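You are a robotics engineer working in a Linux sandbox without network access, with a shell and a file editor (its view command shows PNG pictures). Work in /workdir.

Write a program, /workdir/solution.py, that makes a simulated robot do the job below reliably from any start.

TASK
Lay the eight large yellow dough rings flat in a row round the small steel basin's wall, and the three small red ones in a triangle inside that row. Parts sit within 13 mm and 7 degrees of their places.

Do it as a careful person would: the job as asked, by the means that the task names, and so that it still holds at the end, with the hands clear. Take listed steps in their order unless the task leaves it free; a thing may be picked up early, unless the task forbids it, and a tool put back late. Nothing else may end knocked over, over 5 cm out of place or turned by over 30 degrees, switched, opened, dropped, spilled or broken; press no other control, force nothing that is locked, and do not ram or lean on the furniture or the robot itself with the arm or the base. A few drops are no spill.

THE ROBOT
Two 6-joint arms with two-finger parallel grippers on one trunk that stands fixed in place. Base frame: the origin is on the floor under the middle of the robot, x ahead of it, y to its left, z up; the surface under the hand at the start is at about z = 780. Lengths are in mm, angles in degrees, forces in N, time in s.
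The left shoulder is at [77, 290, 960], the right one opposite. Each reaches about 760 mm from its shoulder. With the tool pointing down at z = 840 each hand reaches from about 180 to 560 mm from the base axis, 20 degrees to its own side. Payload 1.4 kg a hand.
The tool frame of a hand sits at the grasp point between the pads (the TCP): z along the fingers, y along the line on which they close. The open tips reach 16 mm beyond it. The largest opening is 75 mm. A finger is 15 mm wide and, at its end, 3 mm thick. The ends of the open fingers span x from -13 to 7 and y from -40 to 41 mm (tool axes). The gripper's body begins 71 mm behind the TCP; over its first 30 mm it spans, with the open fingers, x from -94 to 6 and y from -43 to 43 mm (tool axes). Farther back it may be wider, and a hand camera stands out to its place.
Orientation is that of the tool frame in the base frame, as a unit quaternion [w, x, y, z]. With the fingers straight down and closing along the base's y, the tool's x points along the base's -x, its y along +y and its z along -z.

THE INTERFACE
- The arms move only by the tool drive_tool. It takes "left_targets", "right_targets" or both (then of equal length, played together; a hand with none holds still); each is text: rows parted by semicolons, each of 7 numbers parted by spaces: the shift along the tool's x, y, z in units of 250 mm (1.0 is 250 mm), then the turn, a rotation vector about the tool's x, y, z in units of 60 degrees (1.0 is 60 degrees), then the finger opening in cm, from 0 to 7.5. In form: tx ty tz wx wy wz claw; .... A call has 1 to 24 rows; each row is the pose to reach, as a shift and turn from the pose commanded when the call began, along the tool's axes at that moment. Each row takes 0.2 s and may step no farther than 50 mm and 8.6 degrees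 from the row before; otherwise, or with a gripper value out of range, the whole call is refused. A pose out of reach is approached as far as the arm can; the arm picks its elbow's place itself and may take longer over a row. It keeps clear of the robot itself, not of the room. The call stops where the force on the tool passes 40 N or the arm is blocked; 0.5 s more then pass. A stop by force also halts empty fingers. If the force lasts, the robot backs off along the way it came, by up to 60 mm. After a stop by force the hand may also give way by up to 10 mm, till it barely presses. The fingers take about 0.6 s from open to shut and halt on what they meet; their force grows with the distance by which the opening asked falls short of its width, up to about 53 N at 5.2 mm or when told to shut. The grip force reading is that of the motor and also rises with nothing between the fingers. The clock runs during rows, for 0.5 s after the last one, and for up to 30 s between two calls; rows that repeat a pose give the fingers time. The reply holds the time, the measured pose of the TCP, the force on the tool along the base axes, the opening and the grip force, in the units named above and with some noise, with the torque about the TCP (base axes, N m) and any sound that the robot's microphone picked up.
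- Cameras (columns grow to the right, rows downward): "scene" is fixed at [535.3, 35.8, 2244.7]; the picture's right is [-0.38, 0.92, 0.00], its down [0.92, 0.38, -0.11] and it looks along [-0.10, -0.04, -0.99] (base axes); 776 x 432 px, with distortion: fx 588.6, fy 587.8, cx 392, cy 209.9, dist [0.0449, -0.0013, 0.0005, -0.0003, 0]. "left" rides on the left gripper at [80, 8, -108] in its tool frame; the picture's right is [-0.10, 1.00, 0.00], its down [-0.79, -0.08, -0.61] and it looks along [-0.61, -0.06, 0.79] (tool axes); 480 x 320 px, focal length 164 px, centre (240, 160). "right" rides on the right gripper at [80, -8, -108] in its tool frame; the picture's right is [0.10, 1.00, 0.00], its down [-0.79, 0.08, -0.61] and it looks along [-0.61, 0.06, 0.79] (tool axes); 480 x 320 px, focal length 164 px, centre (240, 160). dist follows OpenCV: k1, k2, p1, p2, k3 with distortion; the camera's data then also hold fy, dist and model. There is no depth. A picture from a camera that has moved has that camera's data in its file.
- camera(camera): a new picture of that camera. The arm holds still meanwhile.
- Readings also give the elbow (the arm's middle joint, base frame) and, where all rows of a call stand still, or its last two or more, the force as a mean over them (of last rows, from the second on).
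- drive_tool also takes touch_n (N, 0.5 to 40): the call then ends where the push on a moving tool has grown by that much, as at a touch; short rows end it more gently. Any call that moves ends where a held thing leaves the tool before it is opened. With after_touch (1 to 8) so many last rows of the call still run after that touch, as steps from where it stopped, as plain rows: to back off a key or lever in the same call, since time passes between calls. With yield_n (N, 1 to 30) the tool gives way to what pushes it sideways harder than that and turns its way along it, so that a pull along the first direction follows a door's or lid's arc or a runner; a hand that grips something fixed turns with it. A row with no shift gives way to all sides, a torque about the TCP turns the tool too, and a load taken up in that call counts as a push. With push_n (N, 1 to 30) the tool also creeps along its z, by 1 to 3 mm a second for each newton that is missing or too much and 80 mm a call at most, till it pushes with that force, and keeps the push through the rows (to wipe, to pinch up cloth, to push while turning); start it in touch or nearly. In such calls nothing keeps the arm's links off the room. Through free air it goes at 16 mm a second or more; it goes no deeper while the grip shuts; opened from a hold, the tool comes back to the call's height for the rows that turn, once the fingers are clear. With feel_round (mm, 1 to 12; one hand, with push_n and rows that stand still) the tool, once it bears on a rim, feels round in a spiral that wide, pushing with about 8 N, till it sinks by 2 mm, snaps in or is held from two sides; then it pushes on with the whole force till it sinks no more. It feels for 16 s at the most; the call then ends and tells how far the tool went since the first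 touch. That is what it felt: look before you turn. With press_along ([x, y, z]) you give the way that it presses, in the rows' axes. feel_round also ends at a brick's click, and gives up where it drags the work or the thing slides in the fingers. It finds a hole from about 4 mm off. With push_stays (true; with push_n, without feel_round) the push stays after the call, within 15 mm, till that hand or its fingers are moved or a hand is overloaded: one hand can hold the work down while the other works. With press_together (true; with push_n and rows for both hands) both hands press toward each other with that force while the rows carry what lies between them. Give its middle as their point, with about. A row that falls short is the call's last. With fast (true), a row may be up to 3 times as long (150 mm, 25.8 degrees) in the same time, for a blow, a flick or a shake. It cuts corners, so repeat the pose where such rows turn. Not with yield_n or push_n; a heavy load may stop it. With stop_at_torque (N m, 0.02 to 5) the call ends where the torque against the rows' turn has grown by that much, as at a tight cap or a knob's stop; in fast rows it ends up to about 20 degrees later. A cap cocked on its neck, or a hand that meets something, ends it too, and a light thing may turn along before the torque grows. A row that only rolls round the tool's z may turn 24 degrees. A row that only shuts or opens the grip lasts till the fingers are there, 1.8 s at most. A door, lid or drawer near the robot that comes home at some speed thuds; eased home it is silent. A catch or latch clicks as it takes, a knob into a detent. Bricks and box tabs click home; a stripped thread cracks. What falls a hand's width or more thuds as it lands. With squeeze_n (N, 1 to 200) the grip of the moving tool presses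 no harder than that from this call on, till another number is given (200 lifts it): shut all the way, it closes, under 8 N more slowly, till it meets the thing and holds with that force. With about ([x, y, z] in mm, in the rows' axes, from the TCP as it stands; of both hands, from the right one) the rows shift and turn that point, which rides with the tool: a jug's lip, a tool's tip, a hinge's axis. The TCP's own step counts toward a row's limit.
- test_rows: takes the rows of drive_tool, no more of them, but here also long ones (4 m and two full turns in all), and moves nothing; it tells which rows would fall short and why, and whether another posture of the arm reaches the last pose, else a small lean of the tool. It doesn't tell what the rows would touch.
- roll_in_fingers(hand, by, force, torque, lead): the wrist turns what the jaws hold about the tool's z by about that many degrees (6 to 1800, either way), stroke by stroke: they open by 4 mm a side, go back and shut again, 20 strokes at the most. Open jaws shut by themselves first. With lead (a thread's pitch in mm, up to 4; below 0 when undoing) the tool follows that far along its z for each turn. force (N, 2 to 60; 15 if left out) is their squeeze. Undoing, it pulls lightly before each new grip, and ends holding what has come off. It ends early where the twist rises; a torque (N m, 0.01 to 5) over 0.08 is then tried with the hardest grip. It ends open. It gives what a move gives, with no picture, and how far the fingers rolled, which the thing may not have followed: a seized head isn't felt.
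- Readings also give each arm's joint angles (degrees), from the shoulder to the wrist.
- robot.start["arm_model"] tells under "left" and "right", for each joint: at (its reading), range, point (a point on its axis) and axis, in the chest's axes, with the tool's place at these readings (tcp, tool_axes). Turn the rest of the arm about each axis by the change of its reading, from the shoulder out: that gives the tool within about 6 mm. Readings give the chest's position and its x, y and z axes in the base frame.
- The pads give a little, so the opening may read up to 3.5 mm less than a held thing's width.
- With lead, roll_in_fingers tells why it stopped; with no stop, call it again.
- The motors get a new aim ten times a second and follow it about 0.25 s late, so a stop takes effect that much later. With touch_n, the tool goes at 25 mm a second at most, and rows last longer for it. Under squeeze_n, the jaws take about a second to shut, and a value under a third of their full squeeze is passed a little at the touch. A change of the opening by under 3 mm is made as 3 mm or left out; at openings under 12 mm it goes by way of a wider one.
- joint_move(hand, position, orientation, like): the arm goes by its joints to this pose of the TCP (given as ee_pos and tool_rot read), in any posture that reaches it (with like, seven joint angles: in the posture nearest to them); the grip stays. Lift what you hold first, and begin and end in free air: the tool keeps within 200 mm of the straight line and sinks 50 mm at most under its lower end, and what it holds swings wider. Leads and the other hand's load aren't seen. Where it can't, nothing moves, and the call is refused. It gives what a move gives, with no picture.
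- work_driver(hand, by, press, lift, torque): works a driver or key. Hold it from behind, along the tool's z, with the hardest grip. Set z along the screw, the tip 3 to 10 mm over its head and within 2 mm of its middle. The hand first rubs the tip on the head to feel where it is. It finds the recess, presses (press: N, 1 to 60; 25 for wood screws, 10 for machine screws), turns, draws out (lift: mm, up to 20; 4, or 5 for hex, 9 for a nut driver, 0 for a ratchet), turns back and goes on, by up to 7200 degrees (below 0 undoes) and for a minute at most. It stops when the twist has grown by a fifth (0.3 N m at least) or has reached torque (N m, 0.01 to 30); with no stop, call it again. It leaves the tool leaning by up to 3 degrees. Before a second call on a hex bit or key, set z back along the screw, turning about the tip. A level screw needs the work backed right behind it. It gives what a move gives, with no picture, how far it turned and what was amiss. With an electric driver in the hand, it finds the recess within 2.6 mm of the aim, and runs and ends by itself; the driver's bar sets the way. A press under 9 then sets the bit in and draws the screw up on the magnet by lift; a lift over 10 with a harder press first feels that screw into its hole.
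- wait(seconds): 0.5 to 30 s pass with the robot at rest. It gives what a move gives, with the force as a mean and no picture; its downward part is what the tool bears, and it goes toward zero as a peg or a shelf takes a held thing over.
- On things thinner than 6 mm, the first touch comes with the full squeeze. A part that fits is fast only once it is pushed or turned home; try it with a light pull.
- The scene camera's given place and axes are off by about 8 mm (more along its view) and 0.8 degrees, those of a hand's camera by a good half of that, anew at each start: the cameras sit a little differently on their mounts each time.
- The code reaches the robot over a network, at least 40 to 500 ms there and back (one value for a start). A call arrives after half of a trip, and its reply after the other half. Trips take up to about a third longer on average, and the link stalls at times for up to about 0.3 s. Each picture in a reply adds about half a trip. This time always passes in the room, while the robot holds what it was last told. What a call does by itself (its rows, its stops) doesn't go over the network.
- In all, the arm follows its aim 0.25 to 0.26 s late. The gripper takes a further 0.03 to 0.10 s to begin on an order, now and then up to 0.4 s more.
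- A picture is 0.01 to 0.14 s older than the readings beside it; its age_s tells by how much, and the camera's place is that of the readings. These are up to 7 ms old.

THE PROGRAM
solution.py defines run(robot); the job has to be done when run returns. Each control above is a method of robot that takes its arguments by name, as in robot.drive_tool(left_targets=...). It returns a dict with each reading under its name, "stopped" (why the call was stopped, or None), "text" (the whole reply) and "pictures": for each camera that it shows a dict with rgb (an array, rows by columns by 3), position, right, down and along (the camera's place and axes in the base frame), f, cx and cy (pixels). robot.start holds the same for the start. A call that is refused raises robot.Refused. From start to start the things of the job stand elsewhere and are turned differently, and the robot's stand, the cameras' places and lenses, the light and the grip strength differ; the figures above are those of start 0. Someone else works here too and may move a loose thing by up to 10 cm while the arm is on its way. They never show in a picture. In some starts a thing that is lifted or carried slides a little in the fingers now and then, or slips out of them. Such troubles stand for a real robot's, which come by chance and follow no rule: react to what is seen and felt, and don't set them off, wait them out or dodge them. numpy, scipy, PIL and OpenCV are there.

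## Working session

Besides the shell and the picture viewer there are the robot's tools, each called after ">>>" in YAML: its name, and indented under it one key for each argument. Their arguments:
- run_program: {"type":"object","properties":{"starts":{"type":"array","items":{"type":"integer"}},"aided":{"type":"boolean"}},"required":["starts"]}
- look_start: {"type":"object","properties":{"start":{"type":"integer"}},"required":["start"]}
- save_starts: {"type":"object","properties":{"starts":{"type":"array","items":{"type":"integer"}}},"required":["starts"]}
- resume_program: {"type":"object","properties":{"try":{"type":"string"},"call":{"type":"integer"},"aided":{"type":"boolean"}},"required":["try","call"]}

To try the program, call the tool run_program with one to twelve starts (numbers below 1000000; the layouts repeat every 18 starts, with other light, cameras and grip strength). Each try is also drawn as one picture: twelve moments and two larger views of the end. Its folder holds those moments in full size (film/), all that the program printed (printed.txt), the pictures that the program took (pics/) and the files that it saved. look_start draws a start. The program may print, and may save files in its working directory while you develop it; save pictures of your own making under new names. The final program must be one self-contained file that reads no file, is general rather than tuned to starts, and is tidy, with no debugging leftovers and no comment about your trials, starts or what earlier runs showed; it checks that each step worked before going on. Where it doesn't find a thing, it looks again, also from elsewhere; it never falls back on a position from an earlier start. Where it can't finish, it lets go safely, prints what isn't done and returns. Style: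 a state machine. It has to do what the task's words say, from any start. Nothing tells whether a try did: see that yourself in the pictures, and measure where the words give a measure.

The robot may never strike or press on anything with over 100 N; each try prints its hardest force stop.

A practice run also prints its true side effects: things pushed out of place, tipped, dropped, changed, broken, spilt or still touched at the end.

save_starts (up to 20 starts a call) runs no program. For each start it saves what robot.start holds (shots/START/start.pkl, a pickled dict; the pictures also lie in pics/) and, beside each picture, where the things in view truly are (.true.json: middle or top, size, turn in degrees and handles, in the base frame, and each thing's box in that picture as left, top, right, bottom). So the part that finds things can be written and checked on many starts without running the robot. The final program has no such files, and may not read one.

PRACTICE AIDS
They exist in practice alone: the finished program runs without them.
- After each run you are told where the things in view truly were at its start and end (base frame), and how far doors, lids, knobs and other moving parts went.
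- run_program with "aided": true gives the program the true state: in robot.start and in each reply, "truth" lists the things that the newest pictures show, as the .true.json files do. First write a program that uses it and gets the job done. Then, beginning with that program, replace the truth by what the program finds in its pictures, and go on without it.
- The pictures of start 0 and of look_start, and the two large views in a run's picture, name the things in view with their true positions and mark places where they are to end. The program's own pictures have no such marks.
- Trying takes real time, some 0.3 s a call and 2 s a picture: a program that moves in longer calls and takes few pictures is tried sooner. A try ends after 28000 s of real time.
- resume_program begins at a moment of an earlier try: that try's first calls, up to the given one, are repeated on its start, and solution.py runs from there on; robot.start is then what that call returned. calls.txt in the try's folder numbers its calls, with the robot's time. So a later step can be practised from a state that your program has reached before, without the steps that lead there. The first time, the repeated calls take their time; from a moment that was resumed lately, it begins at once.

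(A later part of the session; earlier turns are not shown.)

```bash
cd /workdir/dev; cat p3_plan.py
```

```text
# ---------------------------------------------------------------------------- the table

SURE = 0.72                                   # no look-alike of a ring reaches this quality


def opened(mask, size):
    """A mask without its parts that are narrower than so many cells."""
    return ndimage.binary_opening(mask, np.ones((size, size)))


def cells_of(mask):
    return np.argwhere(mask)[:, ::-1].astype(np.int32)


class Table:
    """What a scene picture shows: the basin, the boards, the rings and any other things."""

    def __init__(self, view, basin, doubted):
        self.basin = basin                    # the middle of its rim
        self.phase = dict.fromkeys(COUNT, 0.0)            # how the row and the triangle are turned
        grid = self.grid = Grid(*WORKSPACE)
        yellowness, redness, light = (np.nan_to_num(grid.resample(view, image, BOARD_Z))
                                      for image in (view.yellowness, view.redness, view.rgb[..., 1]))
        cloth = (yellowness > view.cloth - 0.13) & (abs(redness) < 0.1)
        redness -= np.median(redness[cloth])
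        cloth &= (redness > -0.03) | (light > 0.8 * np.median(light[cloth]))
        top = np.zeros(cloth.shape, np.uint8)
        cv2.fillConvexPoly(top, cv2.convexHull(cells_of(opened(cloth, 7))), 1)
        self.top = top == 1
        covered = self.top & ~cloth & (apart(grid.xy, basin[:2]) > RIM_RADIUS + 10) & (redness < 0.3)

        wood = opened(covered & (redness > 0.04) & (yellowness < view.cloth - 0.1), 4)
        grain = ndimage.gaussian_gradient_magnitude(light, 1) / (light + 1)
        labels, count = ndimage.label(wood)
        boards = np.zeros(wood.shape, np.uint8)
        for label in range(1, count + 1):
            part = labels == label
            box = cv2.minAreaRect(cells_of(part))
            plain = np.median(grain[part]) < 0.032
            if plain and min(box[1]) * grid.CELL > 60 and part.sum() > 0.45 * np.prod(box[1]):
                cv2.fillConvexPoly(boards, np.int32(np.round(16 * cv2.boxPoints(box))), 1, shift=4)
        outside, inside = (ndimage.distance_transform_edt(boards == value) for value in (0, 1))
        self.off_board = ndimage.gaussian_filter((outside - inside) * grid.CELL, 1.5)
        others = opened(covered & (self.off_board > 8), 15) | (light == 0)      # or what is out of sight
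        self.others = ndimage.binary_dilation(others, iterations=12)

        self.rings = []
        view.allow_for_glare(basin)
        for ring in find_rings(view, grid, self.resting, (30, 30, 1.5), 6.0):
            believed = ring.quality > SURE or all(apart(ring.centre, point) > 15 for point in doubted)
            if believed and self.lacks(ring.kind):
                self.rings.append(self.resting(ring.kind, ring.centre))

    def inherit(self, earlier):
        """Take over what was known of the rings that have not moved, or that this picture misses."""
        for old in earlier.rings:
            ring = self.ring_at(old.kind, old.centre, 18)
            if ring:
                ring.tries, ring.failed = max(ring.tries, old.tries), old.failed
                if apart(ring.centre, old.centre) < 8:
                    ring.examined, ring.faulty = old.examined, old.faulty
                if ring.examined:
                    ring.centre[2], ring.normal = old.centre[2], old.normal
            elif self.lacks(old.kind):
                self.rings.append(replace(old, guessed=True))
        for kind, phase in earlier.phase.items():
            centres = [ring.centre for ring in self.rings if ring.kind == kind and self.holds(ring.centre)]
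            self.phase[kind] = max([phase] + [bearing(centre - self.basin) for centre in centres], key=lambda turned:
                                   sum(apart(self.places(kind, turned), c).min() < TOLERANCE for c in centres))

    def take_in(self, seen):
        """Bring the rings on the boards up to date with those that a hand camera has seen."""
        for ring in seen:
            if self.holds(ring.centre):       # the steel mirrors rings that aren't there
                continue
            known = self.ring_at(ring.kind, ring.centre, 12)
            if known:
                known.centre = at_height(ring.centre, known.centre[2])
            else:
                self.rings.append(self.resting(ring.kind, ring.centre))

    def ring_at(self, kind, point, within):
        return next((ring for ring in self.rings if ring.kind == kind and apart(ring.centre, point) < within), None)

    def lacks(self, kind):
        return sum(ring.kind == kind for ring in self.rings) < COUNT[kind]

    def holds(self, point):
        """Whether a point lies over the basin."""
        return apart(point, self.basin) < RIM_RADIUS

    def resting(self, kind, point):
        """A ring as it would lie at a point: flat, or leaning on a board's edge."""
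        point = at_height(point, TABLE_Z + TUBE)
        beyond = self.grid.look_up(self.off_board, point)
        if self.holds(point):
            return Ring(kind, at_height(point, FLOOR_Z + TUBE))
        if beyond < 0:
            return Ring(kind, at_height(point, BOARD_Z + TUBE))
        if beyond > RADIUS[kind] + 2:
            return Ring(kind, point)
        around = spokes(UP, 12)
        away = unit(self.grid.look_up(self.off_board, point + 8 * around) @ around)
        lean = np.arctan2(BOARD_Z - TABLE_Z, RADIUS[kind] + beyond)
        return Ring(kind, point + UP * RADIUS[kind] * np.sin(lean), UP * np.cos(lean) + away * np.sin(lean))

    def seat(self, ring, normal):
        """Set how a ring leans, and with that how high its middle lies."""
        by_edge = abs(self.grid.look_up(self.off_board, ring.centre)) < ring.width / 2 + 4
        propped = by_edge or self.gaps(ring.kind, ring.centre, ring).min() < 0
        if angle_between(normal, UP) < FLAT[ring.kind] or not propped:
            ring.normal, base = UP, self.height(ring.centre + 8 * spokes(UP, 4)).max()
        else:
            ring.normal, base = normal, self.height(ring.centre + ring.radius * unit(at_height(normal, 0)))
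        ring.centre = at_height(ring.centre, base + TUBE + ring.radius * norm(ring.normal[:2]))
        ring.examined = True

    def height(self, points):
        """Of the floor, board or cloth under points."""
        outside = np.where(self.grid.look_up(self.off_board, points) < 3, BOARD_Z, TABLE_Z)
        return np.where(self.holds(points), FLOOR_Z, outside)

    def wall_distance(self, points):
        """From points to the basin's wall, taken in a section through its middle."""
        foot, top = np.array([FLOOR_RADIUS + RIM_TUBE, FLOOR_Z]), np.array([RIM_RADIUS, RIM_Z])
        offset = np.stack([apart(points, self.basin), points[..., 2]], -1) - foot
        part = np.clip(offset @ (top - foot) / np.sum((top - foot) ** 2), 0, 1)
        return norm(offset - part[..., None] * (top - foot)) - RIM_TUBE

    def hides(self, eyes, points):
        """Whether the basin's wall or the robot's mounting plate stands between cameras and points."""
        rays = (eyes - points) / (eyes - points)[..., 2:]
        at_rim, at_plate = (points + rays * (z - points[..., 2:]) for z in (RIM_Z, PLATE[2]))
        return (self.holds(at_rim) != self.holds(points)) | (at_plate[..., 0] < PLATE[0])

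    def places(self, kind, phase=None):
        """Where the rings of a kind belong."""
        angles = (self.phase[kind] if phase is None else phase) + 360 * np.arange(COUNT[kind]) / COUNT[kind]
        return at_height(self.basin, FLOOR_Z + TUBE) + PATTERN[kind] * heading(angles)

    def is_placed(self, ring):
        return not ring.faulty and apart(self.places(ring.kind), ring.centre).min() < TOLERANCE

    def is_doubtful(self, ring):
        """Whether a ring should lie in its place, but is unseen, or may rest on the wall or on another."""
        wall, *others = self.gaps(ring.kind, ring.centre, ring)
        return self.is_placed(ring) and not ring.examined and (ring.guessed or min(wall + 3, *others, 1) < 0.5)

    def shows(self, point):
        """Whether the middle of the basin or of a ring is at a point."""
        return any(apart(point, middle) < 6 for middle in [self.basin] + [ring.centre for ring in self.rings])

    def free_places(self, kind):
        """The places that still want a ring, the farthest from the robot first."""
        placed = [ring for ring in self.rings if ring.kind == kind and self.is_placed(ring)]
        free = [place for place in self.places(kind) if all(apart(place, ring.centre) > TOLERANCE for ring in placed)]
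        return sorted(free, key=lambda place: -norm(place[:2]))

    def gaps(self, kind, points, but=None):
        """For a ring at each point: its gap to the basin's wall (first) and to each other ring."""
        outer = RADIUS[kind] + TUBE
        wall = np.where(self.holds(points), FLOOR_RADIUS - outer - apart(points, self.basin), 50.0)
        return np.array([wall] + [apart(points, ring.centre) - outer - ring.radius - TUBE
                                  for ring in self.rings if ring is not but])

    def roomiest(self, kind, place, but=None):
        """The point near a place that leaves a ring room all round, and its least gap."""
        steps = np.arange(-6, 6.1, 0.5)
        shifts = corners((steps, steps, [0]))
        shifts = shifts[norm(shifts) <= 6]
        gaps = self.gaps(kind, place + shifts, but)
        best = np.argmin(excess(1 - gaps[0], 1) + excess(3 - gaps[1:], 1).sum(0) + excess(norm(shifts), 2))
        return place + shifts[best], gaps[:, best].min()

    def lets_slide(self, shift):
        """Whether the basin can slide by a shift without meeting anything or leaving the table's top."""
        if not self.grid.look_up(self.top, self.basin + shift + FLOOR_RADIUS * spokes(UP, 36)).all():
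            return False
        rim = self.basin + (RIM_RADIUS + RIM_TUBE) * spokes(UP, 72)
        swept = rim[(rim - self.basin) @ shift > 0] + np.multiply.outer(np.linspace(0.1, 1, 10), shift)[:, None]
        swept = swept[apart(swept, self.basin) > RIM_RADIUS + 6]
        return not (np.any(self.grid.look_up(self.off_board, swept) < 0) or self.grid.look_up(self.others, swept).any()
                    or any(np.any(apart(swept, ring.centre) < ring.width / 2 + 3) for ring in self.rings))

    def spare_spots(self, kind, but=None):
        """Points on the bare boards and in the basin where a ring can be laid aside."""
        cells = self.grid.xy[::12, ::12][self.off_board[::12, ::12] < -RADIUS[kind] - 8]
        spots = [at_height(cell, BOARD_Z + TUBE) for cell in cells]
        spots += [at_height(self.basin, FLOOR_Z + TUBE) + shift
                  for shift in np.vstack([np.zeros(3), 30 * spokes(UP, 6), 60 * spokes(UP, 12)])]
        return [spot for spot in spots if self.gaps(kind, spot, but).min() > 8]


# ---------------------------------------------------------------------------- planning

REACH = 570.0                                 # from an arm's base; beyond it the hand leans too far to see well
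DETOUR_COST = 6.0                             # of laying a ring down on the way
HEMMED_IN = 175.0                             # a ring this near the basin's middle may be hard to get at
SLIDING_OPENING = 60.0
SHIFTS = (np.arange(20, 151, 10)[:, None, None] * heading(np.arange(0, 360, 5))).reshape(-1, 3)       # of the basin
CLOSING, SLANT, _ = corners((np.arange(0, 360, 6), np.arange(-45, 46, 5), [0])).T
POSTURES = about(2, CLOSING) @ about(1, SLANT) @ DOWNWARD     # all with the fingertips level


@dataclass
class Grips:
    """Ways for a hand to hold a ring across its width; each field has one entry for each way."""
    rotation: np.ndarray
    position: np.ndarray
    normal: np.ndarray                        # the ring's normal in the tool frame
    cost: np.ndarray

    def __getitem__(self, index):
        return Grips(*(values[index] for values in vars(self).values()))

    def best(self, count):
        order = np.argsort(self.cost)[:count]
        return self[order[np.isfinite(self.cost[order])]]


def approach_opening(table, ring):
    return ring.width + (8 if table.holds(ring.centre) else 16)


def find_grips(arm, table, ring, picking, but, pinch_x=PINCH_X):
    """The ways to take a ring where it lies, or to lay one there; but is the ring that moves."""
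    rotation = turn(unit(np.cross(UP, ring.normal)) * np.radians(ring.tilt)) @ POSTURES
    opening = approach_opening(table, ring) if picking else GRIP[ring.kind] + 3

    # The fingers go as far past the middle of the strand as the surface under them lets them.
    ends = np.vstack([fingertips(opening), fingertips(GRIP[ring.kind])]) - (pinch_x, 0, TIP_Z)
    ends = ring.centre + ends @ rotation.swapaxes(1, 2)
    surface = np.maximum(table.height(ends), ring.centre[2] - TUBE if ring.tilt < 10 else TABLE_Z)
    depth = np.minimum((ends[..., 2] - surface).min(1) / np.maximum(-rotation[:, 2, 2], 0.1), 6.0)
    position = ring.centre - rotation[:, :, 0] * pinch_x - rotation[:, :, 2] * (TIP_Z - depth)[:, None]

    normal = ring.normal @ rotation
    eye = position + rotation @ arm.mount
    grazing = angle_between(unit(eye - ring.centre), UP)
    cost = excess(angle_between(-rotation[:, :, 2], UP), 30) + excess(grazing - 54, 5)
    if picking:
        cost += excess(abs(SLANT), 35) + excess(4 - depth, 2)
        cost += excess(angle_between(normal, unit(arm.mount - FINGERTIP)) - 45, 14)
        cost += 10 * table.hides(eye[:, None] + 15 * UP, ring.centre + ring.radius * spokes(ring.normal, 8)).mean(1)
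        cost += sum(4 * (angle_between(rotation[:, :, 0], side) < 25) for side in ring.failed)
    cost[(depth < 0.5) | (grazing > 82) if picking else (depth < -3) | (grazing > 72)] = np.inf
    above = position + (TRAVEL_Z + TUBE - ring.centre[2]) * UP
    cost += np.maximum(arm.strain(position, rotation), arm.strain(above, rotation))
    grips = Grips(rotation, position, normal, cost).best(600)

    hand = np.vstack([finger(opening, -1).reshape(-1, 3), finger(opening, 1).reshape(-1, 3),
                      lattice(BODY), lattice(CAMERA), corners(WRIST)])
    points = grips.position[:, None] + hand @ grips.rotation.swapaxes(1, 2)
    tips, upper = points[:, hand[:, 2] > -10], points[:, hand[:, 2] < -10]
    clear = (upper[..., 2] - table.height(upper)).min(1)
    if apart(ring.centre, table.basin) < RIM_RADIUS + 150:
        bulk = points[:, hand[:, 2] < -60]    # this stays above the rim
        over_rim = np.maximum(bulk[..., 2] - RIM_Z - 5, apart(bulk, table.basin) - RIM_RADIUS - 20)
        clear = np.min([clear, table.wall_distance(points).min(1), over_rim.min(1)], 0)
    for other in table.rings:
        if other is not but and apart(other.centre, ring.centre) < 100:
            clear = np.minimum(clear, other.distance(tips).min(1))
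    over_others = table.grid.look_up(table.others, points[:, ::4]).sum(1)
    grips.cost += np.where(clear > 0, excess(7 - clear, 2.5), np.inf) + np.sqrt(4 * over_others)
    return grips.best(300)


def pair_up(picks, drops):
    """The cheapest pick for any of the drops, and that cost; a ring keeps its slant in the fingers."""
    if not len(picks.cost) or not len(drops.cost):
        return None, np.inf
    slant = np.degrees(np.arccos(np.clip(picks.normal @ drops.normal.T, -1, 1)))
    cost = picks.cost[:, None] + drops.cost + np.where(slant < 42, excess(slant, 12), np.inf)
    best = np.argmin(cost.min(1))
    return picks[best], cost[best].min()


@dataclass
class Transfer:
    """A ring's way to a place."""
    arm: Arm
    ring: Ring
    place: np.ndarray
    grip: Grips
    cost: float


def cheapest(transfers):
    best = min(transfers, key=lambda transfer: transfer.cost, default=None)
    return best if best and np.isfinite(best.cost) else None


def plan_transfer(arms, table, rings, place):
    """The best transfer of one of these rings to a place, or to a spot on the way there; or None.

    With place None, the ring is only to be laid aside.
    """
    kind, moved = rings[0].kind, rings[0] if len(rings) == 1 else None
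    picks = {(arm, ring): find_grips(arm, table, ring, True, ring) for arm in arms for ring in rings}

    def grips_at(point, picking):
        return {arm: find_grips(arm, table, Ring(kind, point), picking, moved) for arm in arms}

    def transfers_to(point, drops, extra):
        for (arm, ring), ways in picks.items():
            grip, cost = pair_up(ways, drops[arm])
            yield Transfer(arm, ring, point, grip, cost + extra + 2 * ring.tries * (moved is None))

    options = []
    if place is not None:
        drops = grips_at(place, False)
        options = list(transfers_to(place, drops, 0.0))
        if cheapest(options) and cheapest(options).cost < DETOUR_COST + 1:
            return cheapest(options)
    spots = [spot for spot in table.spare_spots(kind, moved) if all(apart(spot, r.centre) > 20 for r in rings)]
    spots = [spot for spot in spots if place is not None or not table.holds(spot)]
    shared = sorted(spots, key=lambda spot: max(apart(spot, arm.kinematics.base) for arm in arms))[:6]
    for spot in shared + sorted(spots, key=lambda spot: apart(spot, rings[0].centre))[:3]:
        onward = 0.0
        if place is not None:
            onward = min(pair_up(ways, drops[arm])[1] for arm, ways in grips_at(spot, True).items())
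        options += transfers_to(spot, grips_at(spot, False), onward + DETOUR_COST)
    return cheapest(options)


def plan_drop(arm, table, place):
    """The tool's axes for laying the held ring flat at a place, or None."""
    drops = find_grips(arm, table, Ring(arm.held.kind, place), False, None, arm.held.centre[0])
    drops.cost += excess(angle_between(drops.normal, arm.held.normal), 12)
    return next(iter(drops.best(1).rotation), None)


def farthest(arms, points):
    """How far the remotest of some points is from the nearer arm."""
    return np.min([apart(points, arm.kinematics.base + arm.shift) for arm in arms], 0).max(-1)


def shifts_into_reach(arms, table):
    """The shifts of the basin that bring its far places nearer, best first."""
    places = table.places("yellow")
    reach = farthest(arms, places + SHIFTS[:, None])
    order = np.argsort(excess(reach - REACH + 25, 10) + excess(norm(SHIFTS), 45))
    return SHIFTS[order][reach[order] < farthest(arms, places) - 15]


def shifts_clear_of(arms, table, ring):
    """The shifts of the basin that leave room for the fingers beside a ring, best first."""
    cost = excess(farthest(arms, table.places("yellow") + SHIFTS[:, None]) - REACH, 10) + excess(norm(SHIFTS), 45)
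    shifts = SHIFTS[np.argsort(cost)]
    return shifts[(apart(table.basin + shifts, ring.centre) > HEMMED_IN + 5) & (norm(shifts) <= 80)]


def plan_slide(arms, table, shift):
    """An arm, the tool's axes and the TCP's stroke that slide the basin by the inside or the outside of its wall."""
    if not table.lets_slide(shift):
        return None
    way, slants, options = unit(shift), np.arange(10, 36, 5), []
    for facing, clear, touching in ((-way, 82.0, 112.0), (way, -154.0, -122.0)):
        start, meeting, end = at_height(table.basin, RIM_Z + 3) + np.outer([clear, touching, touching + norm(shift)], way)
        rotations = about(2, bearing(facing)) @ about(1, -slants) @ DOWNWARD
        tips = np.linspace(start, meeting, 8)[:, None] + fingertips(SLIDING_OPENING) @ rotations[2].T
        if any(ring.distance(tips).min() < 4 for ring in table.rings):
            continue
        for arm in arms:
            costs = excess(abs(slants - 18), 10) + sum(arm.strain(point + rise * UP, rotations)
                                                       for point in (start, end) for rise in (0, 40))
            options.append((costs.min(), (arm, rotations[np.argmin(costs)], (start, end))))
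    cost, stroke = min(options, key=lambda option: option[0], default=(np.inf, None))
    return stroke if np.isfinite(cost) else None


def viewpoint(arm, table, point, roll, distance=270.0):
    """A pose from which the hand camera sees a point just beyond the fingers, or None."""
    pitch, yaw, turned = corners((np.arange(-40, 21, 5), np.arange(-30, 31, 10), roll + np.arange(-60, 61, 20))).T
    rotation = posture(bearing(point - arm.kinematics.base), pitch, yaw, turned)
    sight = arm.mount + distance * arm.mount_axes @ unit(np.array([0, -0.27, 1]))
    position = point - rotation @ sight
    slant = angle_between(rotation @ (arm.mount - sight), UP)
    cost = arm.strain(position, rotation) + excess(slant, 20) + excess(abs(turned - roll), 25) + excess(abs(yaw), 25)
    lowest = position[:, 2] + (rotation[:, 2] @ fingertips(75.0).T).min(1)
    cost[lowest < TRAVEL_Z] = np.inf
    if table:
        hand = position[:, None] + np.vstack([corners(BODY), corners(CAMERA)]) @ rotation.swapaxes(1, 2)
        cost += table.grid.look_up(table.others, hand).sum(1)
    best = np.argmin(cost)
    return (position[best], rotation[best]) if np.isfinite(cost[best]) else None
```

```bash
cd /workdir/dev; cat p4_job.py
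```

```text
# ---------------------------------------------------------------------------- the job

State = Enum("State", "SURVEY CALIBRATE SEARCH DECIDE SLIDE APPROACH GRASP CARRY LAY INSPECT RECOVER FINISH DONE")
MOST_VISITS = {State.SURVEY: 90, State.CALIBRATE: 5, State.CARRY: 80, State.RECOVER: 20}
MOST_TRIES = 8                                # for each ring
MOST_SLIDES = 6                               # of the basin
MOST_SEARCHES = 3
STAGES = (26.0, 13.0)                         # on its way down, the hand stops to look at these heights
RELEASE = 4.0                                 # the fingers open so much wider than a ring


def match(seen, known):
    """Pair the things that a hand camera shows with known ones, allowing for a common shift."""
    pairs = [(a, b) for a in seen for b in known if a.kind == b.kind and apart(a.centre, b.centre) < 90]
    if not pairs:
        return []
    shifts = np.array([b.centre - a.centre for a, b in pairs])
    agree = apart(shifts[:, None], shifts) < 15
    best = np.argmax(agree.sum(1) - norm(shifts) / 40)
    return [pair for pair, fits in zip(pairs, agree[best]) if fits]


class Job:
    """The state machine: each state is a method that returns the next state."""

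    def __init__(self, robot):
        self.robot = robot
        self.arms = []
        self.arms += [Arm(robot, side, self.arms) for side in ("left", "right")]
        self.table = None
        self.transfer = None                  # the one under way
        self.rotation = self.target = None    # how and where its ring is to be set down
        self.tried_places = []
        self.searches = 0
        self.doubted = []                     # where a supposed ring was not found, or was of no use
        self.stroke = None                    # how the basin is to be slid
        self.slides = 0
        self.basin_home = None                # where the basin stood before it was first slid
        self.firmer = 0.0                     # by so much the fingers close farther once rings have slipped
        self.calibrated = False

    def run(self):
        state, visits = State.SURVEY, Counter()
        while state is not State.DONE:
            visits[state] += 1
            if visits[state] > MOST_VISITS.get(state, np.inf):
                state = State.FINISH
            dbg("==", state.name)  #DBG
            try:
                state = getattr(self, state.name.lower())()
            except (Stopped, self.robot.Refused) as reason:
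                print(f"{state.name.lower()} was cut short: {reason}")
                state = State.RECOVER

    # Finding things

    def survey(self):
        """With both arms out of the way, see what lies where."""
        for arm in self.arms:
            arm.park()
            arm.refit()
        for _ in range(3):
            view = View(self.robot.camera(camera="scene")["pictures"]["scene"])
            rim = find_basin(view, Grid(*WORKSPACE), (30, 30, 1.5))
            if rim:
                break
        else:
            rim = next(filter(None, (find_basin(*picture, (30, 30, 5), 3.0) for picture in self.sweep())), None)
        if not rim:
            print("The basin is nowhere to be seen.")
            self.table = None
            return State.FINISH
        table = Table(view, at_height(rim.centre, RIM_Z), self.doubted)
        if self.table:
            table.inherit(self.table)
        self.table = table
        dbg_table(table)  #DBG
        if not self.calibrated:               # it holds only if none of its landmarks was moved meanwhile
            self.calibrated = all(arm.landmarks and all(table.shows(place) for *_, place in arm.landmarks)
                                  for arm in self.arms)
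        return State.DECIDE if self.calibrated else State.CALIBRATE

    def sweep(self):
        """Hand camera pictures of all the table within reach, each with a grid for its middle."""
        for roll in np.array([-60, 60]) * (1 - 0.3 * self.searches):
            for arm in self.arms:
                inward = -np.sign(arm.kinematics.base[1])
                for azimuth, radius in ((-35, 330), (5, 240), (0, 380), (0, 550), (30, 570), (35, 430), (50, 300)):
                    point = at_height(arm.kinematics.base + radius * heading(inward * azimuth), TABLE_Z)
                    pose = viewpoint(arm, self.table, point, inward * roll)
                    if pose:
                        arm.travel(*pose)
                        yield arm.look(), Grid(point - 260, point + 260)
                arm.park()

    def search(self):
        """Look with the hand cameras for rings that the scene camera doesn't show."""
        table = self.table
        for view, grid in self.sweep():
            for ring in find_rings(view, grid, table.resting, (30, 30, 8), 30.0):
                near = any(other.kind == ring.kind and apart(other.centre, ring.centre) < 15 for other in table.rings)
                dbg("  search", ring.kind, ring.centre, "q %.2f" % ring.quality, "near" * near)  #DBG
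                if ring.quality > SURE and table.lacks(ring.kind) and not near:
                    table.seat(ring, ring.normal)
                    table.rings.append(replace(ring, sightings=[]))
            if not any(map(table.lacks, COUNT)):
                break
        self.searches += 1
        return State.SURVEY

    def calibrate(self):
        """Learn how each arm's readings and camera sit in the scene camera's frame."""
        table = self.table
        for arm in self.arms:
            arm.forget()
            own = [ring.centre for ring in table.rings if ring.centre[1] * arm.kinematics.base[1] > 0]
            middle = np.mean(own, 0) if own else at_height(arm.kinematics.base + (380, 0, 0), BOARD_Z)
            between = (middle + table.basin) / 2
            aims = [(table.basin, 0), (middle, -60), (middle, 60), (between, 0), (table.basin, 60), (table.basin, -60)]
            for count, (point, roll) in enumerate(aims + [(between, -50), (between, 50)]):
                pose = viewpoint(arm, table, point, roll)
                if not pose or (count >= len(aims) and arm.knows_fingertips()):
                    continue
                if arm.opening < 75.0:
                    arm.open(75.0)
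                arm.travel(*pose)
                view = arm.look()
                if not arm.knows_fingertips():
                    arm.sight_fingertips(view)
                    arm.fit_mount()
                self.take_bearings(arm, view, point)
            arm.park()
        return State.SURVEY

    def take_bearings(self, arm, view, point, least=1):
        """Refit an arm's frame to all that its view shows round a point; tells whether that was enough."""
        table, grid = self.table, Grid(point - 230, point + 230)
        seen = [*find_rings(view, grid, table.resting, (30, 30, 30), 15.0), find_basin(view, grid, (30, 30, 30), 5.0)]
        pairs = match(list(filter(None, seen)), table.rings + [Ring("steel", table.basin)])
        if len(pairs) >= least:
            for thing, known in pairs:
                arm.note(view, thing, known.centre)
                if thing.kind == "steel" and thing.quality > 0.55:
                    arm.note_level(view, thing, known.centre)
            arm.refit()
        dbg(arm.side, "seen", len(seen) - 1, "rim", seen[-1] and seen[-1].centre, "pairs", len(pairs), "tips", [len(r) for r in arm.tip_rays.values()], "mount", arm.mount - arm.given_mount, "offsets", arm.offsets, arm.shift)  #DBG
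        return len(pairs) >= least

    def look(self, arm):
        """A hand camera's picture, and the basin's rim if it is seen near its known place."""
        view, basin = arm.look(), self.table.basin
        rim = apart(view.position, basin) < 260 and locate_basin(view, basin, (6, 6, 3))
        if not rim or apart(rim.centre, basin) > 18:
            return view, None
        view.allow_for_glare(rim.centre)
        return view, rim

    # Choosing

    def decide(self):
        """Choose what to do next: the yellow row first, then the red triangle, then the basin's way back."""
        table = self.table
        if any(map(table.is_doubtful, table.rings)):
            return State.INSPECT
        unfinished = list(filter(table.free_places, COUNT))
        state = next(filter(None, map(self.next_step, unfinished)), None)
        if state:
            return state
        if unfinished and self.searches < MOST_SEARCHES:
            for ring in [ring for ring in table.rings if not table.is_placed(ring)]:
                if ring.guessed or not table.holds(ring.centre):
                    self.doubted.append(ring.centre)
                    table.rings.remove(ring)
            return State.SEARCH
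        if self.basin_home is not None and apart(table.basin, self.basin_home) > 42:
            if self.may_slide(np.outer([1.0, 0.85, 0.7], self.basin_home - table.basin)):
                return State.SLIDE
        return State.FINISH

    def next_step(self, kind):
        """The state that brings the rings of a kind on, those astray in the basin first; or None."""
        table, places = self.table, self.table.free_places(kind)
        loose = [ring for ring in table.rings
                 if ring.kind == kind and not table.is_placed(ring) and ring.tries < MOST_TRIES]
        strays = [ring for ring in loose if table.holds(ring.centre)]
        outside = [ring for ring in loose if ring not in strays]
        if farthest(self.arms, np.array(places)) > REACH and self.may_slide(shifts_into_reach(self.arms, table)):
            return State.SLIDE
        if any(self.may_free(ring) for ring in outside if len(ring.failed) > 2):
            return State.SLIDE
        choices = [([ring], place) for ring in strays for place in places + [None]]
        choices += [(outside, place) for place in places if outside]
        for rings, place in choices:
            if place is None or table.roomiest(kind, place, rings[0])[1] > -3:
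                self.transfer = plan_transfer(self.arms, table, rings, place)
                if self.transfer:
                    dbg_transfer(self.transfer, place)  #DBG
                    return State.APPROACH
        if any(map(self.may_free, outside)):
            return State.SLIDE
        if table.lacks(kind) and not self.searches:
            return State.SEARCH
        return State.DECIDE if loose and self.make_room(kind, places[0]) else None

    def may_slide(self, shifts):
        """Plan the stroke for the first of these shifts of the basin that can be made; tells whether there is one."""
        strokes = (plan_slide(self.arms, self.table, shift) for shift in shifts if self.slides < MOST_SLIDES)
        self.stroke = next(filter(None, strokes), None)
        dbg("  slide", self.stroke and (self.stroke[0].side, self.stroke[2][0] - self.table.basin, self.stroke[2][1] - self.stroke[2][0]))  #DBG
        return self.stroke is not None

    def may_free(self, ring):
        """Plan to slide the basin away from a ring that it hems in; tells whether that is to be done."""
        return (apart(ring.centre, self.table.basin) < HEMMED_IN
                and self.may_slide(shifts_clear_of(self.arms, self.table, ring)))

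    def make_room(self, kind, place):
        """Mark the placed ring that crowds a place most for laying anew; tells whether there is one."""
        gaps = self.table.gaps(kind, place)[1:]
        crowding = [(gap, ring) for gap, ring in zip(gaps, self.table.rings)
                    if gap < 0 and self.table.is_placed(ring) and ring.tries < MOST_TRIES]
        if crowding:
            ring = min(crowding, key=lambda entry: entry[0])[1]
            ring.faulty = ring.examined = True
        return bool(crowding)

    def slide(self):
        """With open fingers, slide the basin over the table by its wall."""
        (arm, rotation, (start, end)), basin = self.stroke, self.table.basin
        self.slides += 1
        if self.basin_home is None:
            self.basin_home = basin
        arm.open(SLIDING_OPENING)
        arm.hover(basin + 80 * unit(start - basin), rotation)
        view, rim = self.look(arm)
        dbg("  rim", rim and rim.centre - basin)  #DBG
        if rim:
            arm.anchor(view, rim, basin)
            arm.hover(start, rotation)
            arm.lower(start, rotation)
            arm.follow([arm.solve(point, rotation) for point in (end, end + 10 * unit(start - end))], 6.0)
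            arm.rise()
        return State.SURVEY

    # Picking up

    def approach(self):
        """Hover over the ring and see how it lies; plan anew where that is not as was thought."""
        arm, ring = self.transfer.arm, self.transfer.ring
        ring.tries += 1
        arm.open(approach_opening(self.table, ring))
        for attempt in range(4):
            grip, normal, height = self.transfer.grip, ring.normal, ring.centre[2]
            arm.hover(grip.position, grip.rotation)
            view, _ = self.look(arm)
            seen = locate_ring(view, ring, 15.0, (10, 10, 5), 25.0)
            dbg_seen("hover", arm, ring, seen)  #DBG
            if not seen:
                if attempt == 0 and self.take_bearings(arm, view, ring.centre, 2):
                    continue
                self.doubted.append(ring.centre)
                if ring.guessed:
                    self.table.rings.remove(ring)
                self.note_failure()
                break
            self.table.seat(ring, seen.normal)
            arm.note(view, seen, ring.centre)
            arm.anchor(view, seen, ring.centre)
            ring.sightings = [(view, ring.centre)] + seen.sightings[1:]
            if angle_between(normal, ring.normal) < 6 and abs(height - ring.centre[2]) < 2:
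                return State.GRASP
            place = self.transfer.place
            self.transfer = plan_transfer([arm], self.table, [ring], place)
            if not self.transfer:             # a pose that no hand could take is more likely seen amiss
                ring.examined = plan_transfer(self.arms, self.table, [ring], place) is not None
                break
            dbg_transfer(self.transfer, None)  #DBG
        return State.SURVEY

    def note_failure(self):
        """Make the next try at this ring measure it anew and come from another side."""
        ring = self.transfer.ring
        ring.failed.append(self.transfer.grip.rotation[:, 0])
        ring.examined = ring.faulty
        ring.sightings = []

    def grasp(self):
        """Lower the fingers on both sides of the ring, close them lightly and lift it."""
        arm, ring, grip = self.transfer.arm, self.transfer.ring, self.transfer.grip
        if self.straddle():
            arm.take(ring.in_tool(grip.position, grip.rotation), GRIP[ring.kind] - self.firmer)
            self.table.rings.remove(ring)
            self.tried_places = []
            arm.refit()
            arm.rise()
            if arm.check_held(self.look(arm)[0]):
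                return State.CARRY
            self.table.rings.append(ring)
            self.firmer = min(self.firmer + 0.4, 1.2)
            arm.lower(grip.position + STAGES[-1] * upward(grip.rotation), grip.rotation)      # in case it is held after all
        self.note_failure()
        arm.let_go(approach_opening(self.table, ring))
        return State.SURVEY

    def straddle(self):
        """Bring the open fingers down by sight; tells whether the ring now lies between them."""
        arm, ring, grip = self.transfer.arm, self.transfer.ring, self.transfer.grip
        sighted, miss = False, 0.0
        for count, height in enumerate(STAGES + STAGES[-1:]):
            if count == len(STAGES) and miss < 4:
                break
            arm.lower(grip.position + height * upward(grip.rotation), grip.rotation)
            view, _ = self.look(arm)
            seen = locate_ring(view, ring, 15.0, (6, 6, 3), 8.0)
            dbg_seen("low %d miss %s" % (height, (arm.pose()[0] - grip.position - height * upward(grip.rotation)) @ grip.rotation), arm, ring, seen)  #DBG
            if seen:
                arm.anchor(view, seen, ring.centre)
                sighted, miss = True, apart(seen.centre, ring.centre)
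        if not sighted:
            return False
        flat = ring.tilt < 10
        touched = arm.touch_down(grip.position, grip.rotation, 4.0 if flat else 1.0)
        dbg("  down", (arm.pose()[0] - grip.position) @ grip.rotation, touched, "bend %.0f" % arm.kinematics.margins(arm.joints)[ELBOW])  #DBG
        if arm.pose()[0][2] > grip.position[2] + 7:       # a finger stands on something
            return False
        if flat and touched:
            arm.note_touch(ring.centre[2] - TUBE)
        return True

    # Setting down

    def carry(self):
        """Bring the ring over its place."""
        arm, place = self.transfer.arm, self.transfer.place
        self.rotation = plan_drop(arm, self.table, place)
        if self.rotation is None:
            return self.divert()
        dbg_drop(arm, self.table, place, self.rotation)  #DBG
        arm.hover(arm.over(place, self.rotation, 0), self.rotation)
        return self.line_up() or State.LAY

    def line_up(self):
        """Look at the held ring, its place and its neighbours, and choose the very point.

        Returns None if all is well, else the state to go on with.
        """
        arm, place, table = self.transfer.arm, self.transfer.place, self.table
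        view, rim = self.look(arm)
        if not arm.check_held(view):
            return self.give_up_ring()
        if rim and table.holds(place):
            if rim.quality > 0.35:
                arm.note(view, rim, table.basin)
            arm.anchor(view, rim, table.basin)
        dbg("  rim", rim and rim.centre - table.basin, rim and "q %.2f" % rim.quality)  #DBG
        seen = find_rings(view, Grid(place - 100, place + 100), table.resting, (6, 6, 1.5), 5.0)
        dbg_neighbours(table, seen)  #DBG
        unmoved = [ring for ring in seen if table.holds(ring.centre) and table.ring_at(ring.kind, ring.centre, 5)]
        if table.holds(place) and not rim and len(unmoved) < 2:
            return self.divert()
        table.take_in(seen)
        self.target, gap = table.roomiest(arm.held.kind, place)
        dbg("  target", self.target - place, "gap %.1f" % gap)  #DBG
        return None if gap > -4 else self.divert()

    def give_up_ring(self):
        """The ring is neither seen nor felt: open the fingers low down, in case it is there after all."""
        arm = self.transfer.arm
        print(f"A {arm.held.kind} ring seems to have left the fingers.")
        self.firmer = min(self.firmer + 0.4, 1.2)
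        arm.lower(arm.over(self.transfer.place, self.rotation, STAGES[-1] + 3), self.rotation)
        arm.let_go(arm.held.width + RELEASE)
        return State.SURVEY

    def divert(self):
        """The place can't be used: head for a spare spot on a board instead."""
        transfer, table = self.transfer, self.table
        transfer.arm.rise()
        self.tried_places.append(transfer.place)
        spots = [spot for spot in table.spare_spots(transfer.ring.kind) if not table.holds(spot)
                 and all(apart(spot, tried) > 30 for tried in self.tried_places)]
        if not spots:
            self.put_back()
            return State.SURVEY
        transfer.place = min(spots, key=lambda spot: apart(spot, transfer.ring.centre))
        transfer.arm.refit()
        return State.CARRY

    def lay(self):
        """Lower the ring by sight, set it down and let go."""
        arm, rotation = self.transfer.arm, self.rotation
        for height in STAGES:
            arm.lower(arm.over(self.target, rotation, height), rotation)
            dbg("  low %d miss" % height, arm.pose()[0] - arm.over(self.target, rotation, height))  #DBG
            instead = self.line_up()
            if instead:
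                return instead
        touched = arm.touch_down(arm.over(self.target, rotation, 0), rotation, 3.0)
        dbg("  laid", arm.pose()[0] - arm.over(self.target, rotation, 0), touched, "bend %.0f" % arm.kinematics.margins(arm.joints)[ELBOW])  #DBG
        self.table.rings.append(Ring(arm.held.kind, self.target, tries=self.transfer.ring.tries))
        arm.let_go(arm.held.width + RELEASE)
        dbg_laid(self)  #DBG
        return State.SURVEY

    def put_back(self):
        """Set the held ring down where it was taken from."""
        arm, grip = self.transfer.arm, self.transfer.grip
        arm.refit()
        arm.hover(grip.position, grip.rotation)
        arm.touch_down(grip.position, grip.rotation, 0.0)
        arm.let_go(arm.held.width + RELEASE)

    # Checking

    def inspect(self):
        """See from several sides whether the rings that lie close to something lie flat."""
        table = self.table
        rings = list(filter(table.is_doubtful, table.rings))
        middle = np.mean([ring.centre for ring in rings], 0)
        arm = min(self.arms, key=lambda arm: apart(arm.kinematics.base, middle))
        views = []
        for pose in filter(None, (viewpoint(arm, table, middle, roll, 235.0) for roll in (-70, 0, 70))):
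            arm.travel(*pose)
            view, rim = self.look(arm)
            if rim:
                arm.anchor(view, rim, table.basin)
                views.append(view)
        for ring in rings:
            ring.examined = True
            seen = list(filter(None, (locate_ring(view, ring, 7.5, (5, 5, 3), 5.0) for view in views)))
            if ring.guessed and not seen:
                table.rings.remove(ring)
            if len(seen) > 1:
                normal = fit_outline(ring.kind, [one.sightings[0] for one in seen], UP, (5, 5, 3), 20.0)[1]
                dbg_inspect(table, ring, seen, normal)  #DBG
                if angle_between(normal, UP) > 6:
                    ring.faulty = True
                    table.seat(ring, normal)
        return State.SURVEY

    def recover(self):
        """After a stop: get clear, and lay aside any ring that is held."""
        for arm in self.arms:
            if arm.held:
                return self.divert()
            if not arm.parked:
                arm.rise()
        return State.SURVEY

    def finish(self):
        """Leave the hands empty and clear, and say what is not done."""
        for arm in self.arms:
            try:
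                if arm.held:
                    self.put_back()
                arm.park()
            except (Stopped, self.robot.Refused) as reason:
                print(f"The {arm.side} hand could not be brought clear: {reason}")
        missing = {kind: len(self.table.free_places(kind)) if self.table else count for kind, count in COUNT.items()}
        for kind, count in missing.items():
            if count:
                print(f"Not done: {count} of the {COUNT[kind]} {kind} rings are not flat in their places.")
        if not any(missing.values()):
            print("All rings lie in their places.")
        return State.DONE


def run(robot):
    Job(robot).run()
```

```bash
cd /workdir/dev; cat p5_dbg.py; cat replay.py; cat v_scene.py; cat t_det.py; cat t_det2.py
```

```text
# ---- development wrapper
import pickle, time, traceback
np.set_printoptions(precision=1, suppress=True, linewidth=200)
LIMIT = 2000
_L = {"log": [], "truth": {}, "clock": 0.0, "f": None, "t0": time.time()}

def dbg(*a):
    if _L["f"] is None: _L["f"] = open("dbg.txt", "w")
    if a and a[0] == "==": a = a + ("t=%.0f call=%d" % (_L["clock"], len(_L["log"])),)
    print(*a, file=_L["f"], flush=True)

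def _true(kind, point):
    """True ring nearest to a table-frame point; returns it with its centre in the table frame."""
    off = _L.get("off")
    c = [x for x in _L["truth"].get("last", []) if "dough ring" in x["name"] and kind in x["name"]]
    if off is None or not c: return None
    x = min(c, key=lambda x: apart(off(np.array(x["centre"])), point))
    return off(np.array(x["centre"])), x["tilt"]

def dbg_table(t):
    T = _L["truth"].get("last", [])
    s = ""
    b = [x for x in T if "small steel basin" in x["name"]]
    if b:
        b = np.array(b[0]["centre"]); d = at_height(t.basin - b, 0)
        B = np.array([x["centre"] for x in T if "dough ring" in x["name"]]); A = np.array([r.centre for r in t.rings])
        if "off" not in _L:
            D = apart(A[:, None], B + d); j = D.argmin(1); ok = D.min(1) < 25
            za, zb = A[ok, 0] + 1j * A[ok, 1], B[j[ok], 0] + 1j * B[j[ok], 1]
            k = np.linalg.lstsq(np.c_[zb, np.ones(len(zb))], za, rcond=None)[0]
            _L["off"] = lambda p: np.array([(k[0] * (p[0] + 1j * p[1]) + k[1]).real, (k[0] * (p[0] + 1j * p[1]) + k[1]).imag, p[2]])
            dbg("  scene scale %.4f turn %.2f" % (abs(k[0]), np.angle(k[0], deg=True)))
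        s = "basin err %s TRUE " % (t.basin - _L["off"](b))[:2] + " ".join("r%.1f/a%.0f/z%.1f/t%.0f" % (apart(c, b), bearing(c - b), c[2], x["tilt"]) for x in T if "dough ring" in x["name"] for c in [np.array(x["centre"])] if apart(c, b) < 119)
    if _L.get("laid") and "off" in _L:
        kind, target, R, b0 = _L.pop("laid"); x = _true(kind, target)
        if x: dbg("  LAYERR", kind, "basin" if apart(target, b0) < 119 else "board", (x[0] - target) @ R, "tilt %.0f" % x[1], "basin moved %.1f" % apart(b0, t.basin))
    dbg("  table", t.basin[:2], len(t.rings), "placed", sum(map(t.is_placed, t.rings)), "phase", {k: round(float(v)) for k, v in t.phase.items()}, s)
    dbg("   in basin", " ".join("r%.1f/a%.0f%s" % (apart(r.centre, t.basin), bearing(r.centre - t.basin), "F" * r.faulty) for r in t.rings if t.holds(r.centre)))

def dbg_transfer(t, place):
    a = t.arm; j = a.solve(t.grip.position, t.grip.rotation); w = (a.kinematics.gearing @ j + a.kinematics.zero)[3:]
    dbg("  transfer", a.side, t.ring.kind, t.ring.centre, "tilt %.0f" % t.ring.tilt, "->", t.place, "" if place is None or place is t.place else "RELAY", "cost %.1f" % t.cost, "slant %.0f" % np.degrees(np.arcsin(t.grip.normal[0])), "wrist", w, "tries", t.ring.tries)

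def dbg_drop(arm, t, place, R):
    j = arm.solve(arm.over(place, R, 0), R); w = (arm.kinematics.gearing @ j + arm.kinematics.zero)[3:]
    dbg("  drop wrist", w, "closing vs radial %.0f" % ((bearing(R[:, 1]) - bearing(place - t.basin) + 90) % 180 - 90), "back vs inward %.0f" % angle_between(unit(at_height(R[:, 0], 0)), unit(at_height(place - t.basin, 0))), "ring tilt %.0f" % arm.held.carried(np.zeros(3), R).tilt, "clear wall %.1f rings %.1f" % _clear(arm, t, place, R))

def _clear(arm, t, place, R):
    p = arm.over(place, R, 0); pts = p + np.vstack([finger(GRIP[arm.held.kind], s).reshape(-1, 3) for s in (-1, 1)]) @ R.T
    return t.wall_distance(pts).min(), min([r.distance(pts).min() for r in t.rings] + [99])

def dbg_seen(tag, arm, ring, seen):
    x = _true(ring.kind, ring.centre)
    dbg(" ", tag, "NONE" if seen is None else "d %s tilt %.0f dir %.0f q %.2f" % (seen.centre - ring.centre, seen.tilt, bearing(seen.normal), seen.quality), "guess tilt %.0f dir %.0f" % (ring.tilt, bearing(ring.normal)), "" if x is None else "true d %s tilt %.0f" % (x[0] - ring.centre, x[1]))

def dbg_held(arm, g, seen):
    p, R = arm.pose(); h = seen.in_tool(p, R) if seen else None
    x = _true(g.kind, g.carried(p, R).centre)
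    dbg("  held", g.centre, np.degrees(np.arcsin(g.normal[:2])), "->", "NONE" if h is None else "d %s %s q %.2f" % (h.centre - g.centre, np.degrees(np.arcsin(h.normal[:2]) - np.arcsin(g.normal[:2])), seen.quality), "sq %.1f w %.1f" % (arm.squeeze, arm.width), "exp tilt %.0f" % g.carried(p, R).tilt, "" if x is None else "true d %s tilt %.0f" % ((x[0] - p) @ R - g.centre, x[1]))

def dbg_neighbours(t, seen):
    out = []
    for r in seen:
        x = _true(r.kind, r.centre); k = t.ring_at(r.kind, r.centre, 12)
        out.append("%s%s q%.1f" % ("NEW" if k is None else "", r.centre - (x[0] if x else k.centre if k else 0), r.quality))
    if out: dbg("  near", *out)

def dbg_inspect(t, ring, seen, normal):
    x = _true(ring.kind, ring.centre)
    dbg("  inspect", ring.kind, "n", len(seen), "tilt %.1f" % angle_between(normal, UP), "single", np.array([s.tilt for s in seen]), "q", np.array([s.quality * 10 for s in seen]), "gaps", np.sort(t.gaps(ring.kind, ring.centre, ring))[:2], "" if x is None else "true tilt %.1f" % x[1])

def dbg_laid(job):
    _L["laid"] = (job.transfer.ring.kind, job.target.copy(), job.rotation, job.table.basin.copy())

class _Spy:
    def __init__(self, robot):
        self._r, self.start, self.Refused = robot, robot.start, robot.Refused
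    def __getattr__(self, name):
        def call(**kw):
            r = getattr(self._r, name)(**kw)
            _L["clock"] = r.get("clock", _L["clock"])
            if r.get("truth"):
                T = r["truth"]; _L["truth"]["last"] = T.get("things", T) if isinstance(T, dict) else T
            _L["log"].append((name, kw, r))
            if _L["clock"] > LIMIT: raise KeyError("dev limit")
            if r.get("stopped"): dbg("  STOPPED", name, r["stopped"][:90])
            return r
        return call

INJECT = True
class _Faulty(Job):
    """Practice only: injects faults."""
    def __init__(self, robot):
        super().__init__(robot)
        self.rng = np.random.default_rng(int(abs(sum(robot.start["left_ee_pos"]) * 1000 + sum(robot.start["right_ee_pos"]) * 77)))
        self.left = 1; self.last = None; self.shove = self.rng.integers(2, 11)
        if self.rng.random() < 0.6:
            find, blind, rng = globals()["find_rings"], [], self.rng
            def hiding(view, *a):
                rings = find(view, *a)
                if view.lens.any():
                    if not blind: blind.append(rings[rng.integers(len(rings))].centre); dbg("INJECT blind", blind[0])
                    rings = [r for r in rings if apart(r.centre, blind[0]) > 15]
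                return rings
            globals()["find_rings"] = hiding
    def decide(self):
        if sum(map(self.table.is_placed, self.table.rings)) >= self.shove:
            self.shove = 99; sh = self.rng.permutation(SHIFTS[(norm(SHIFTS) > 35) & (norm(SHIFTS) < 65) & (abs(SHIFTS[:, 1]) > 20)])
            sh = sh[farthest(self.arms, self.table.places("yellow") + sh[:, None]) < REACH]
            if self.may_slide(sh): dbg("INJECT slide"); return State.SLIDE
        return super().decide()
    def wanted(self, p):
        n = sum(self.table.holds(r.centre) for r in self.table.rings)
        ok = self.left and self.last is not self.transfer.ring and self.table.holds(self.transfer.place) and n >= 2 and self.rng.random() < p
        if ok: self.left -= 1; self.last = self.transfer.ring
        return ok
    def carry(self):
        arm, place = self.transfer.arm, self.transfer.place
        R = plan_drop(arm, self.table, place)
        if R is not None and self.wanted(0.22):
            part = self.rng.choice([self.rng.uniform(0.1, 0.95), self.rng.uniform(0.6, 1.0), 1.0])
            p0, R0 = arm.pose(); goal = arm.solve(at_height(arm.over(place, R, 0) + np.r_[self.rng.normal(0, 5, 2), 0], TRAVEL_Z + arm.overhang(R)), R)
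            path = arm.kinematics.between(arm.joints, goal)
            arm.follow([path[min(int(np.arccos(1 - 2 * part) / np.pi * len(path)), len(path) - 1)]])
            o = arm.opening; arm.open(o + 6); arm.open(o)
            dbg("INJECT drop part %.2f" % part, arm.pose()[0], "r %.0f" % apart(arm.pose()[0], self.table.basin))
        return super().carry()
    def line_up(self):
        instead = super().line_up()
        if not instead and self.transfer.arm.pose()[0][2] < 822 and self.wanted(0.12):
            d = self.rng.uniform(7, 14) * heading(self.rng.uniform(0, 360)); self.target = self.target + d
            dbg("INJECT offset", d)
        return instead

def run(robot):
    try:
        _L["job"] = (_Faulty if INJECT else Job)(_Spy(robot)); _L["job"].run()
    except Exception:
        dbg(traceback.format_exc()); print(traceback.format_exc()[-300:])
    finally:
        print("clock %.0f calls %d real %.0f" % (_L["clock"], len(_L["log"]), time.time() - _L["t0"]))
        pickle.dump((robot.start, _L["log"]), open("log.pkl", "wb"))
"""replay(run) -> module namespace, with a fake robot that feeds the logged replies."""
import pickle,os,sys,numpy as np
class End(BaseException): pass
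class Fake:
    class Refused(Exception): pass
    def __init__(s,start,log,upto=10**9): s.start,s.log,s.i,s.upto=start,log,0,upto
    def __getattr__(s,name):
        def call(**kw):
            if s.i>=min(len(s.log),s.upto): raise End()
            n,k,r=s.log[s.i]; assert n==name,(s.i,n,name); s.i+=1; return r
        return call
def load(run):
    d='/workdir/runs/'+run
    ns={'__name__':'sol'}; import types; m=types.ModuleType('sol'); sys.modules['sol']=m
    exec(open(d+'/solution.py').read(),m.__dict__)
    m._L['f']=open('/dev/null','w'); m.print=lambda *a,**k:None
    return m,pickle.load(open(d+'/log.pkl','rb'))
def play(m,data,upto=10**9):
    fake=Fake(*data,upto); m.fake=fake
    job=m._L['job']=(m._Faulty if getattr(m,'INJECT',0) else m.Job)(m._Spy(fake))
    try: job.run()
    except (End, KeyError): pass
    return job
"""v_scene.py RUN x y [call]: the scene picture round a point with its colour maps"""
from rec import *
run=sys.argv[1]; x,y=map(float,sys.argv[2:4])
st,log=pickle.load(open('/workdir/runs/%s/log.pkl'%run,'rb'))
calls=[i for i,(n,k,r) in enumerate(log) if n=='camera' and k['camera']=='scene']
ims=[]
for c in ([int(a) for a in sys.argv[4:]] or [calls[0],calls[-1]]):
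    pic=log[c][2]['pictures']['scene']; v=View(pic); u,w=np.int32(v.project(np.array([x,y,790.])))
    win=np.s_[max(w-40,0):w+40,max(u-40,0):u+40]
    for im in (pic['rgb'],np.uint8(255*np.dstack([v.maps['red'],v.maps['yellow'],v.maps['steel']])),np.uint8(255*np.clip(np.dstack([v.redness]*3)/0.6,0,1))):
        ims.append(cv2.resize(im[win],None,fx=5,fy=5,interpolation=cv2.INTER_NEAREST))
montage(ims,3)
"""t_det.py part nparts step: scene detection against the truth"""
from rec import *
import json
def scenes(step):
    S=pickle.load(open('/tmp/scenes.pkl','rb'))[::step]
    for d in sorted(glob.glob('/workdir/shots/*')):
        if int(d.split('/')[-1])<18: continue
        st=pickle.load(open(d+'/start.pkl','rb')); T=json.load(open(d+'/pics/000_scene.true.json')); T=T.get('things',T) if isinstance(T,dict) else T
        S.append(('shot'+d.split('/')[-1],0,st['pictures']['scene'],[(x['name'],np.array(x['centre']),x.get('tilt')) for x in T if 'centre' in x and ('dough ring' in x['name'] or 'small steel basin' in x['name'])]))
    return S
def offset(T,basin,rings):
    b=[c for n,c,t in T if 'basin' in n][0]; B=np.array([c for n,c,t in T if 'ring' in n]); d=at_height(basin-b,0)
    A=np.array([r.centre for r in rings]); D=apart(A[:,None],B+d); j=D.argmin(1); ok=D.min(1)<20
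    za,zb=np.r_[A[ok,0]+1j*A[ok,1],complex(*basin[:2])],np.r_[B[j[ok],0]+1j*B[j[ok],1],complex(*b[:2])]
    k=np.linalg.lstsq(np.c_[zb,np.ones(len(zb))],za,rcond=None)[0]
    return lambda p: np.array([(k[0]*complex(*p[:2])+k[1]).real,(k[0]*complex(*p[:2])+k[1]).imag,p[2]])
if __name__=='__main__':
    part,n,step=map(int,sys.argv[1:4]); res=[]
    for run,i,pic,T in scenes(step)[part::n]:
        v=View(pic); rim=find_basin(v,Grid(*WORKSPACE),(30,30,1.5))
        if not rim or not any('basin' in x[0] for x in T): print(run,i,'no basin'); continue
        t=Table(v,at_height(rim.centre,RIM_Z),[]); allr=find_rings(v,t.grid,t.resting,(30,30,1.5),6.0); off=offset(T,t.basin,t.rings); used=set()
        for name,c,tilt in T:
            if 'ring' not in name: continue
            kind='red' if 'red' in name else 'yellow'; p=off(c)
            r=min([r for r in allr if r.kind==kind],key=lambda r:apart(r.centre,p),default=None); e=apart(r.centre,p) if r else 99
            where='basin' if t.holds(p) else 'lean' if tilt>8 else 'cloth' if c[2]<790 else 'board'
            if e<10: used.add(id(r))
            res.append((run,i,kind,where,e,r.quality if e<10 else -1,c))
        for r in allr:
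            if id(r) not in used: res.append((run,i,r.kind,'FALSE',0,r.quality,r.centre))
    pickle.dump(res,open('/tmp/det%d.pkl'%part,'wb'))
import pickle,numpy as np
np.set_printoptions(precision=2,suppress=True)
R=pickle.load(open('/tmp/det0.pkl','rb'))+pickle.load(open('/tmp/det1.pkl','rb'))
for kind in ('yellow','red'):
    for w in ('board','lean','cloth','basin','FALSE'):
        X=[r for r in R if r[2]==kind and r[3]==w]
        if not X: continue
        q=np.array([r[5] for r in X]); e=np.array([r[4] for r in X])
        print(kind,w,len(X),'missed',(q<0).sum(),'blob only',(q==0).sum(),'q pct',np.percentile(q[q>0],[0,5,50]) if (q>0).any() else '','err',np.percentile(e[q>=0],[50,95,100]),sorted({r[0][-8:] for r in X if r[5]<0 or w=='FALSE'})[:14])
```

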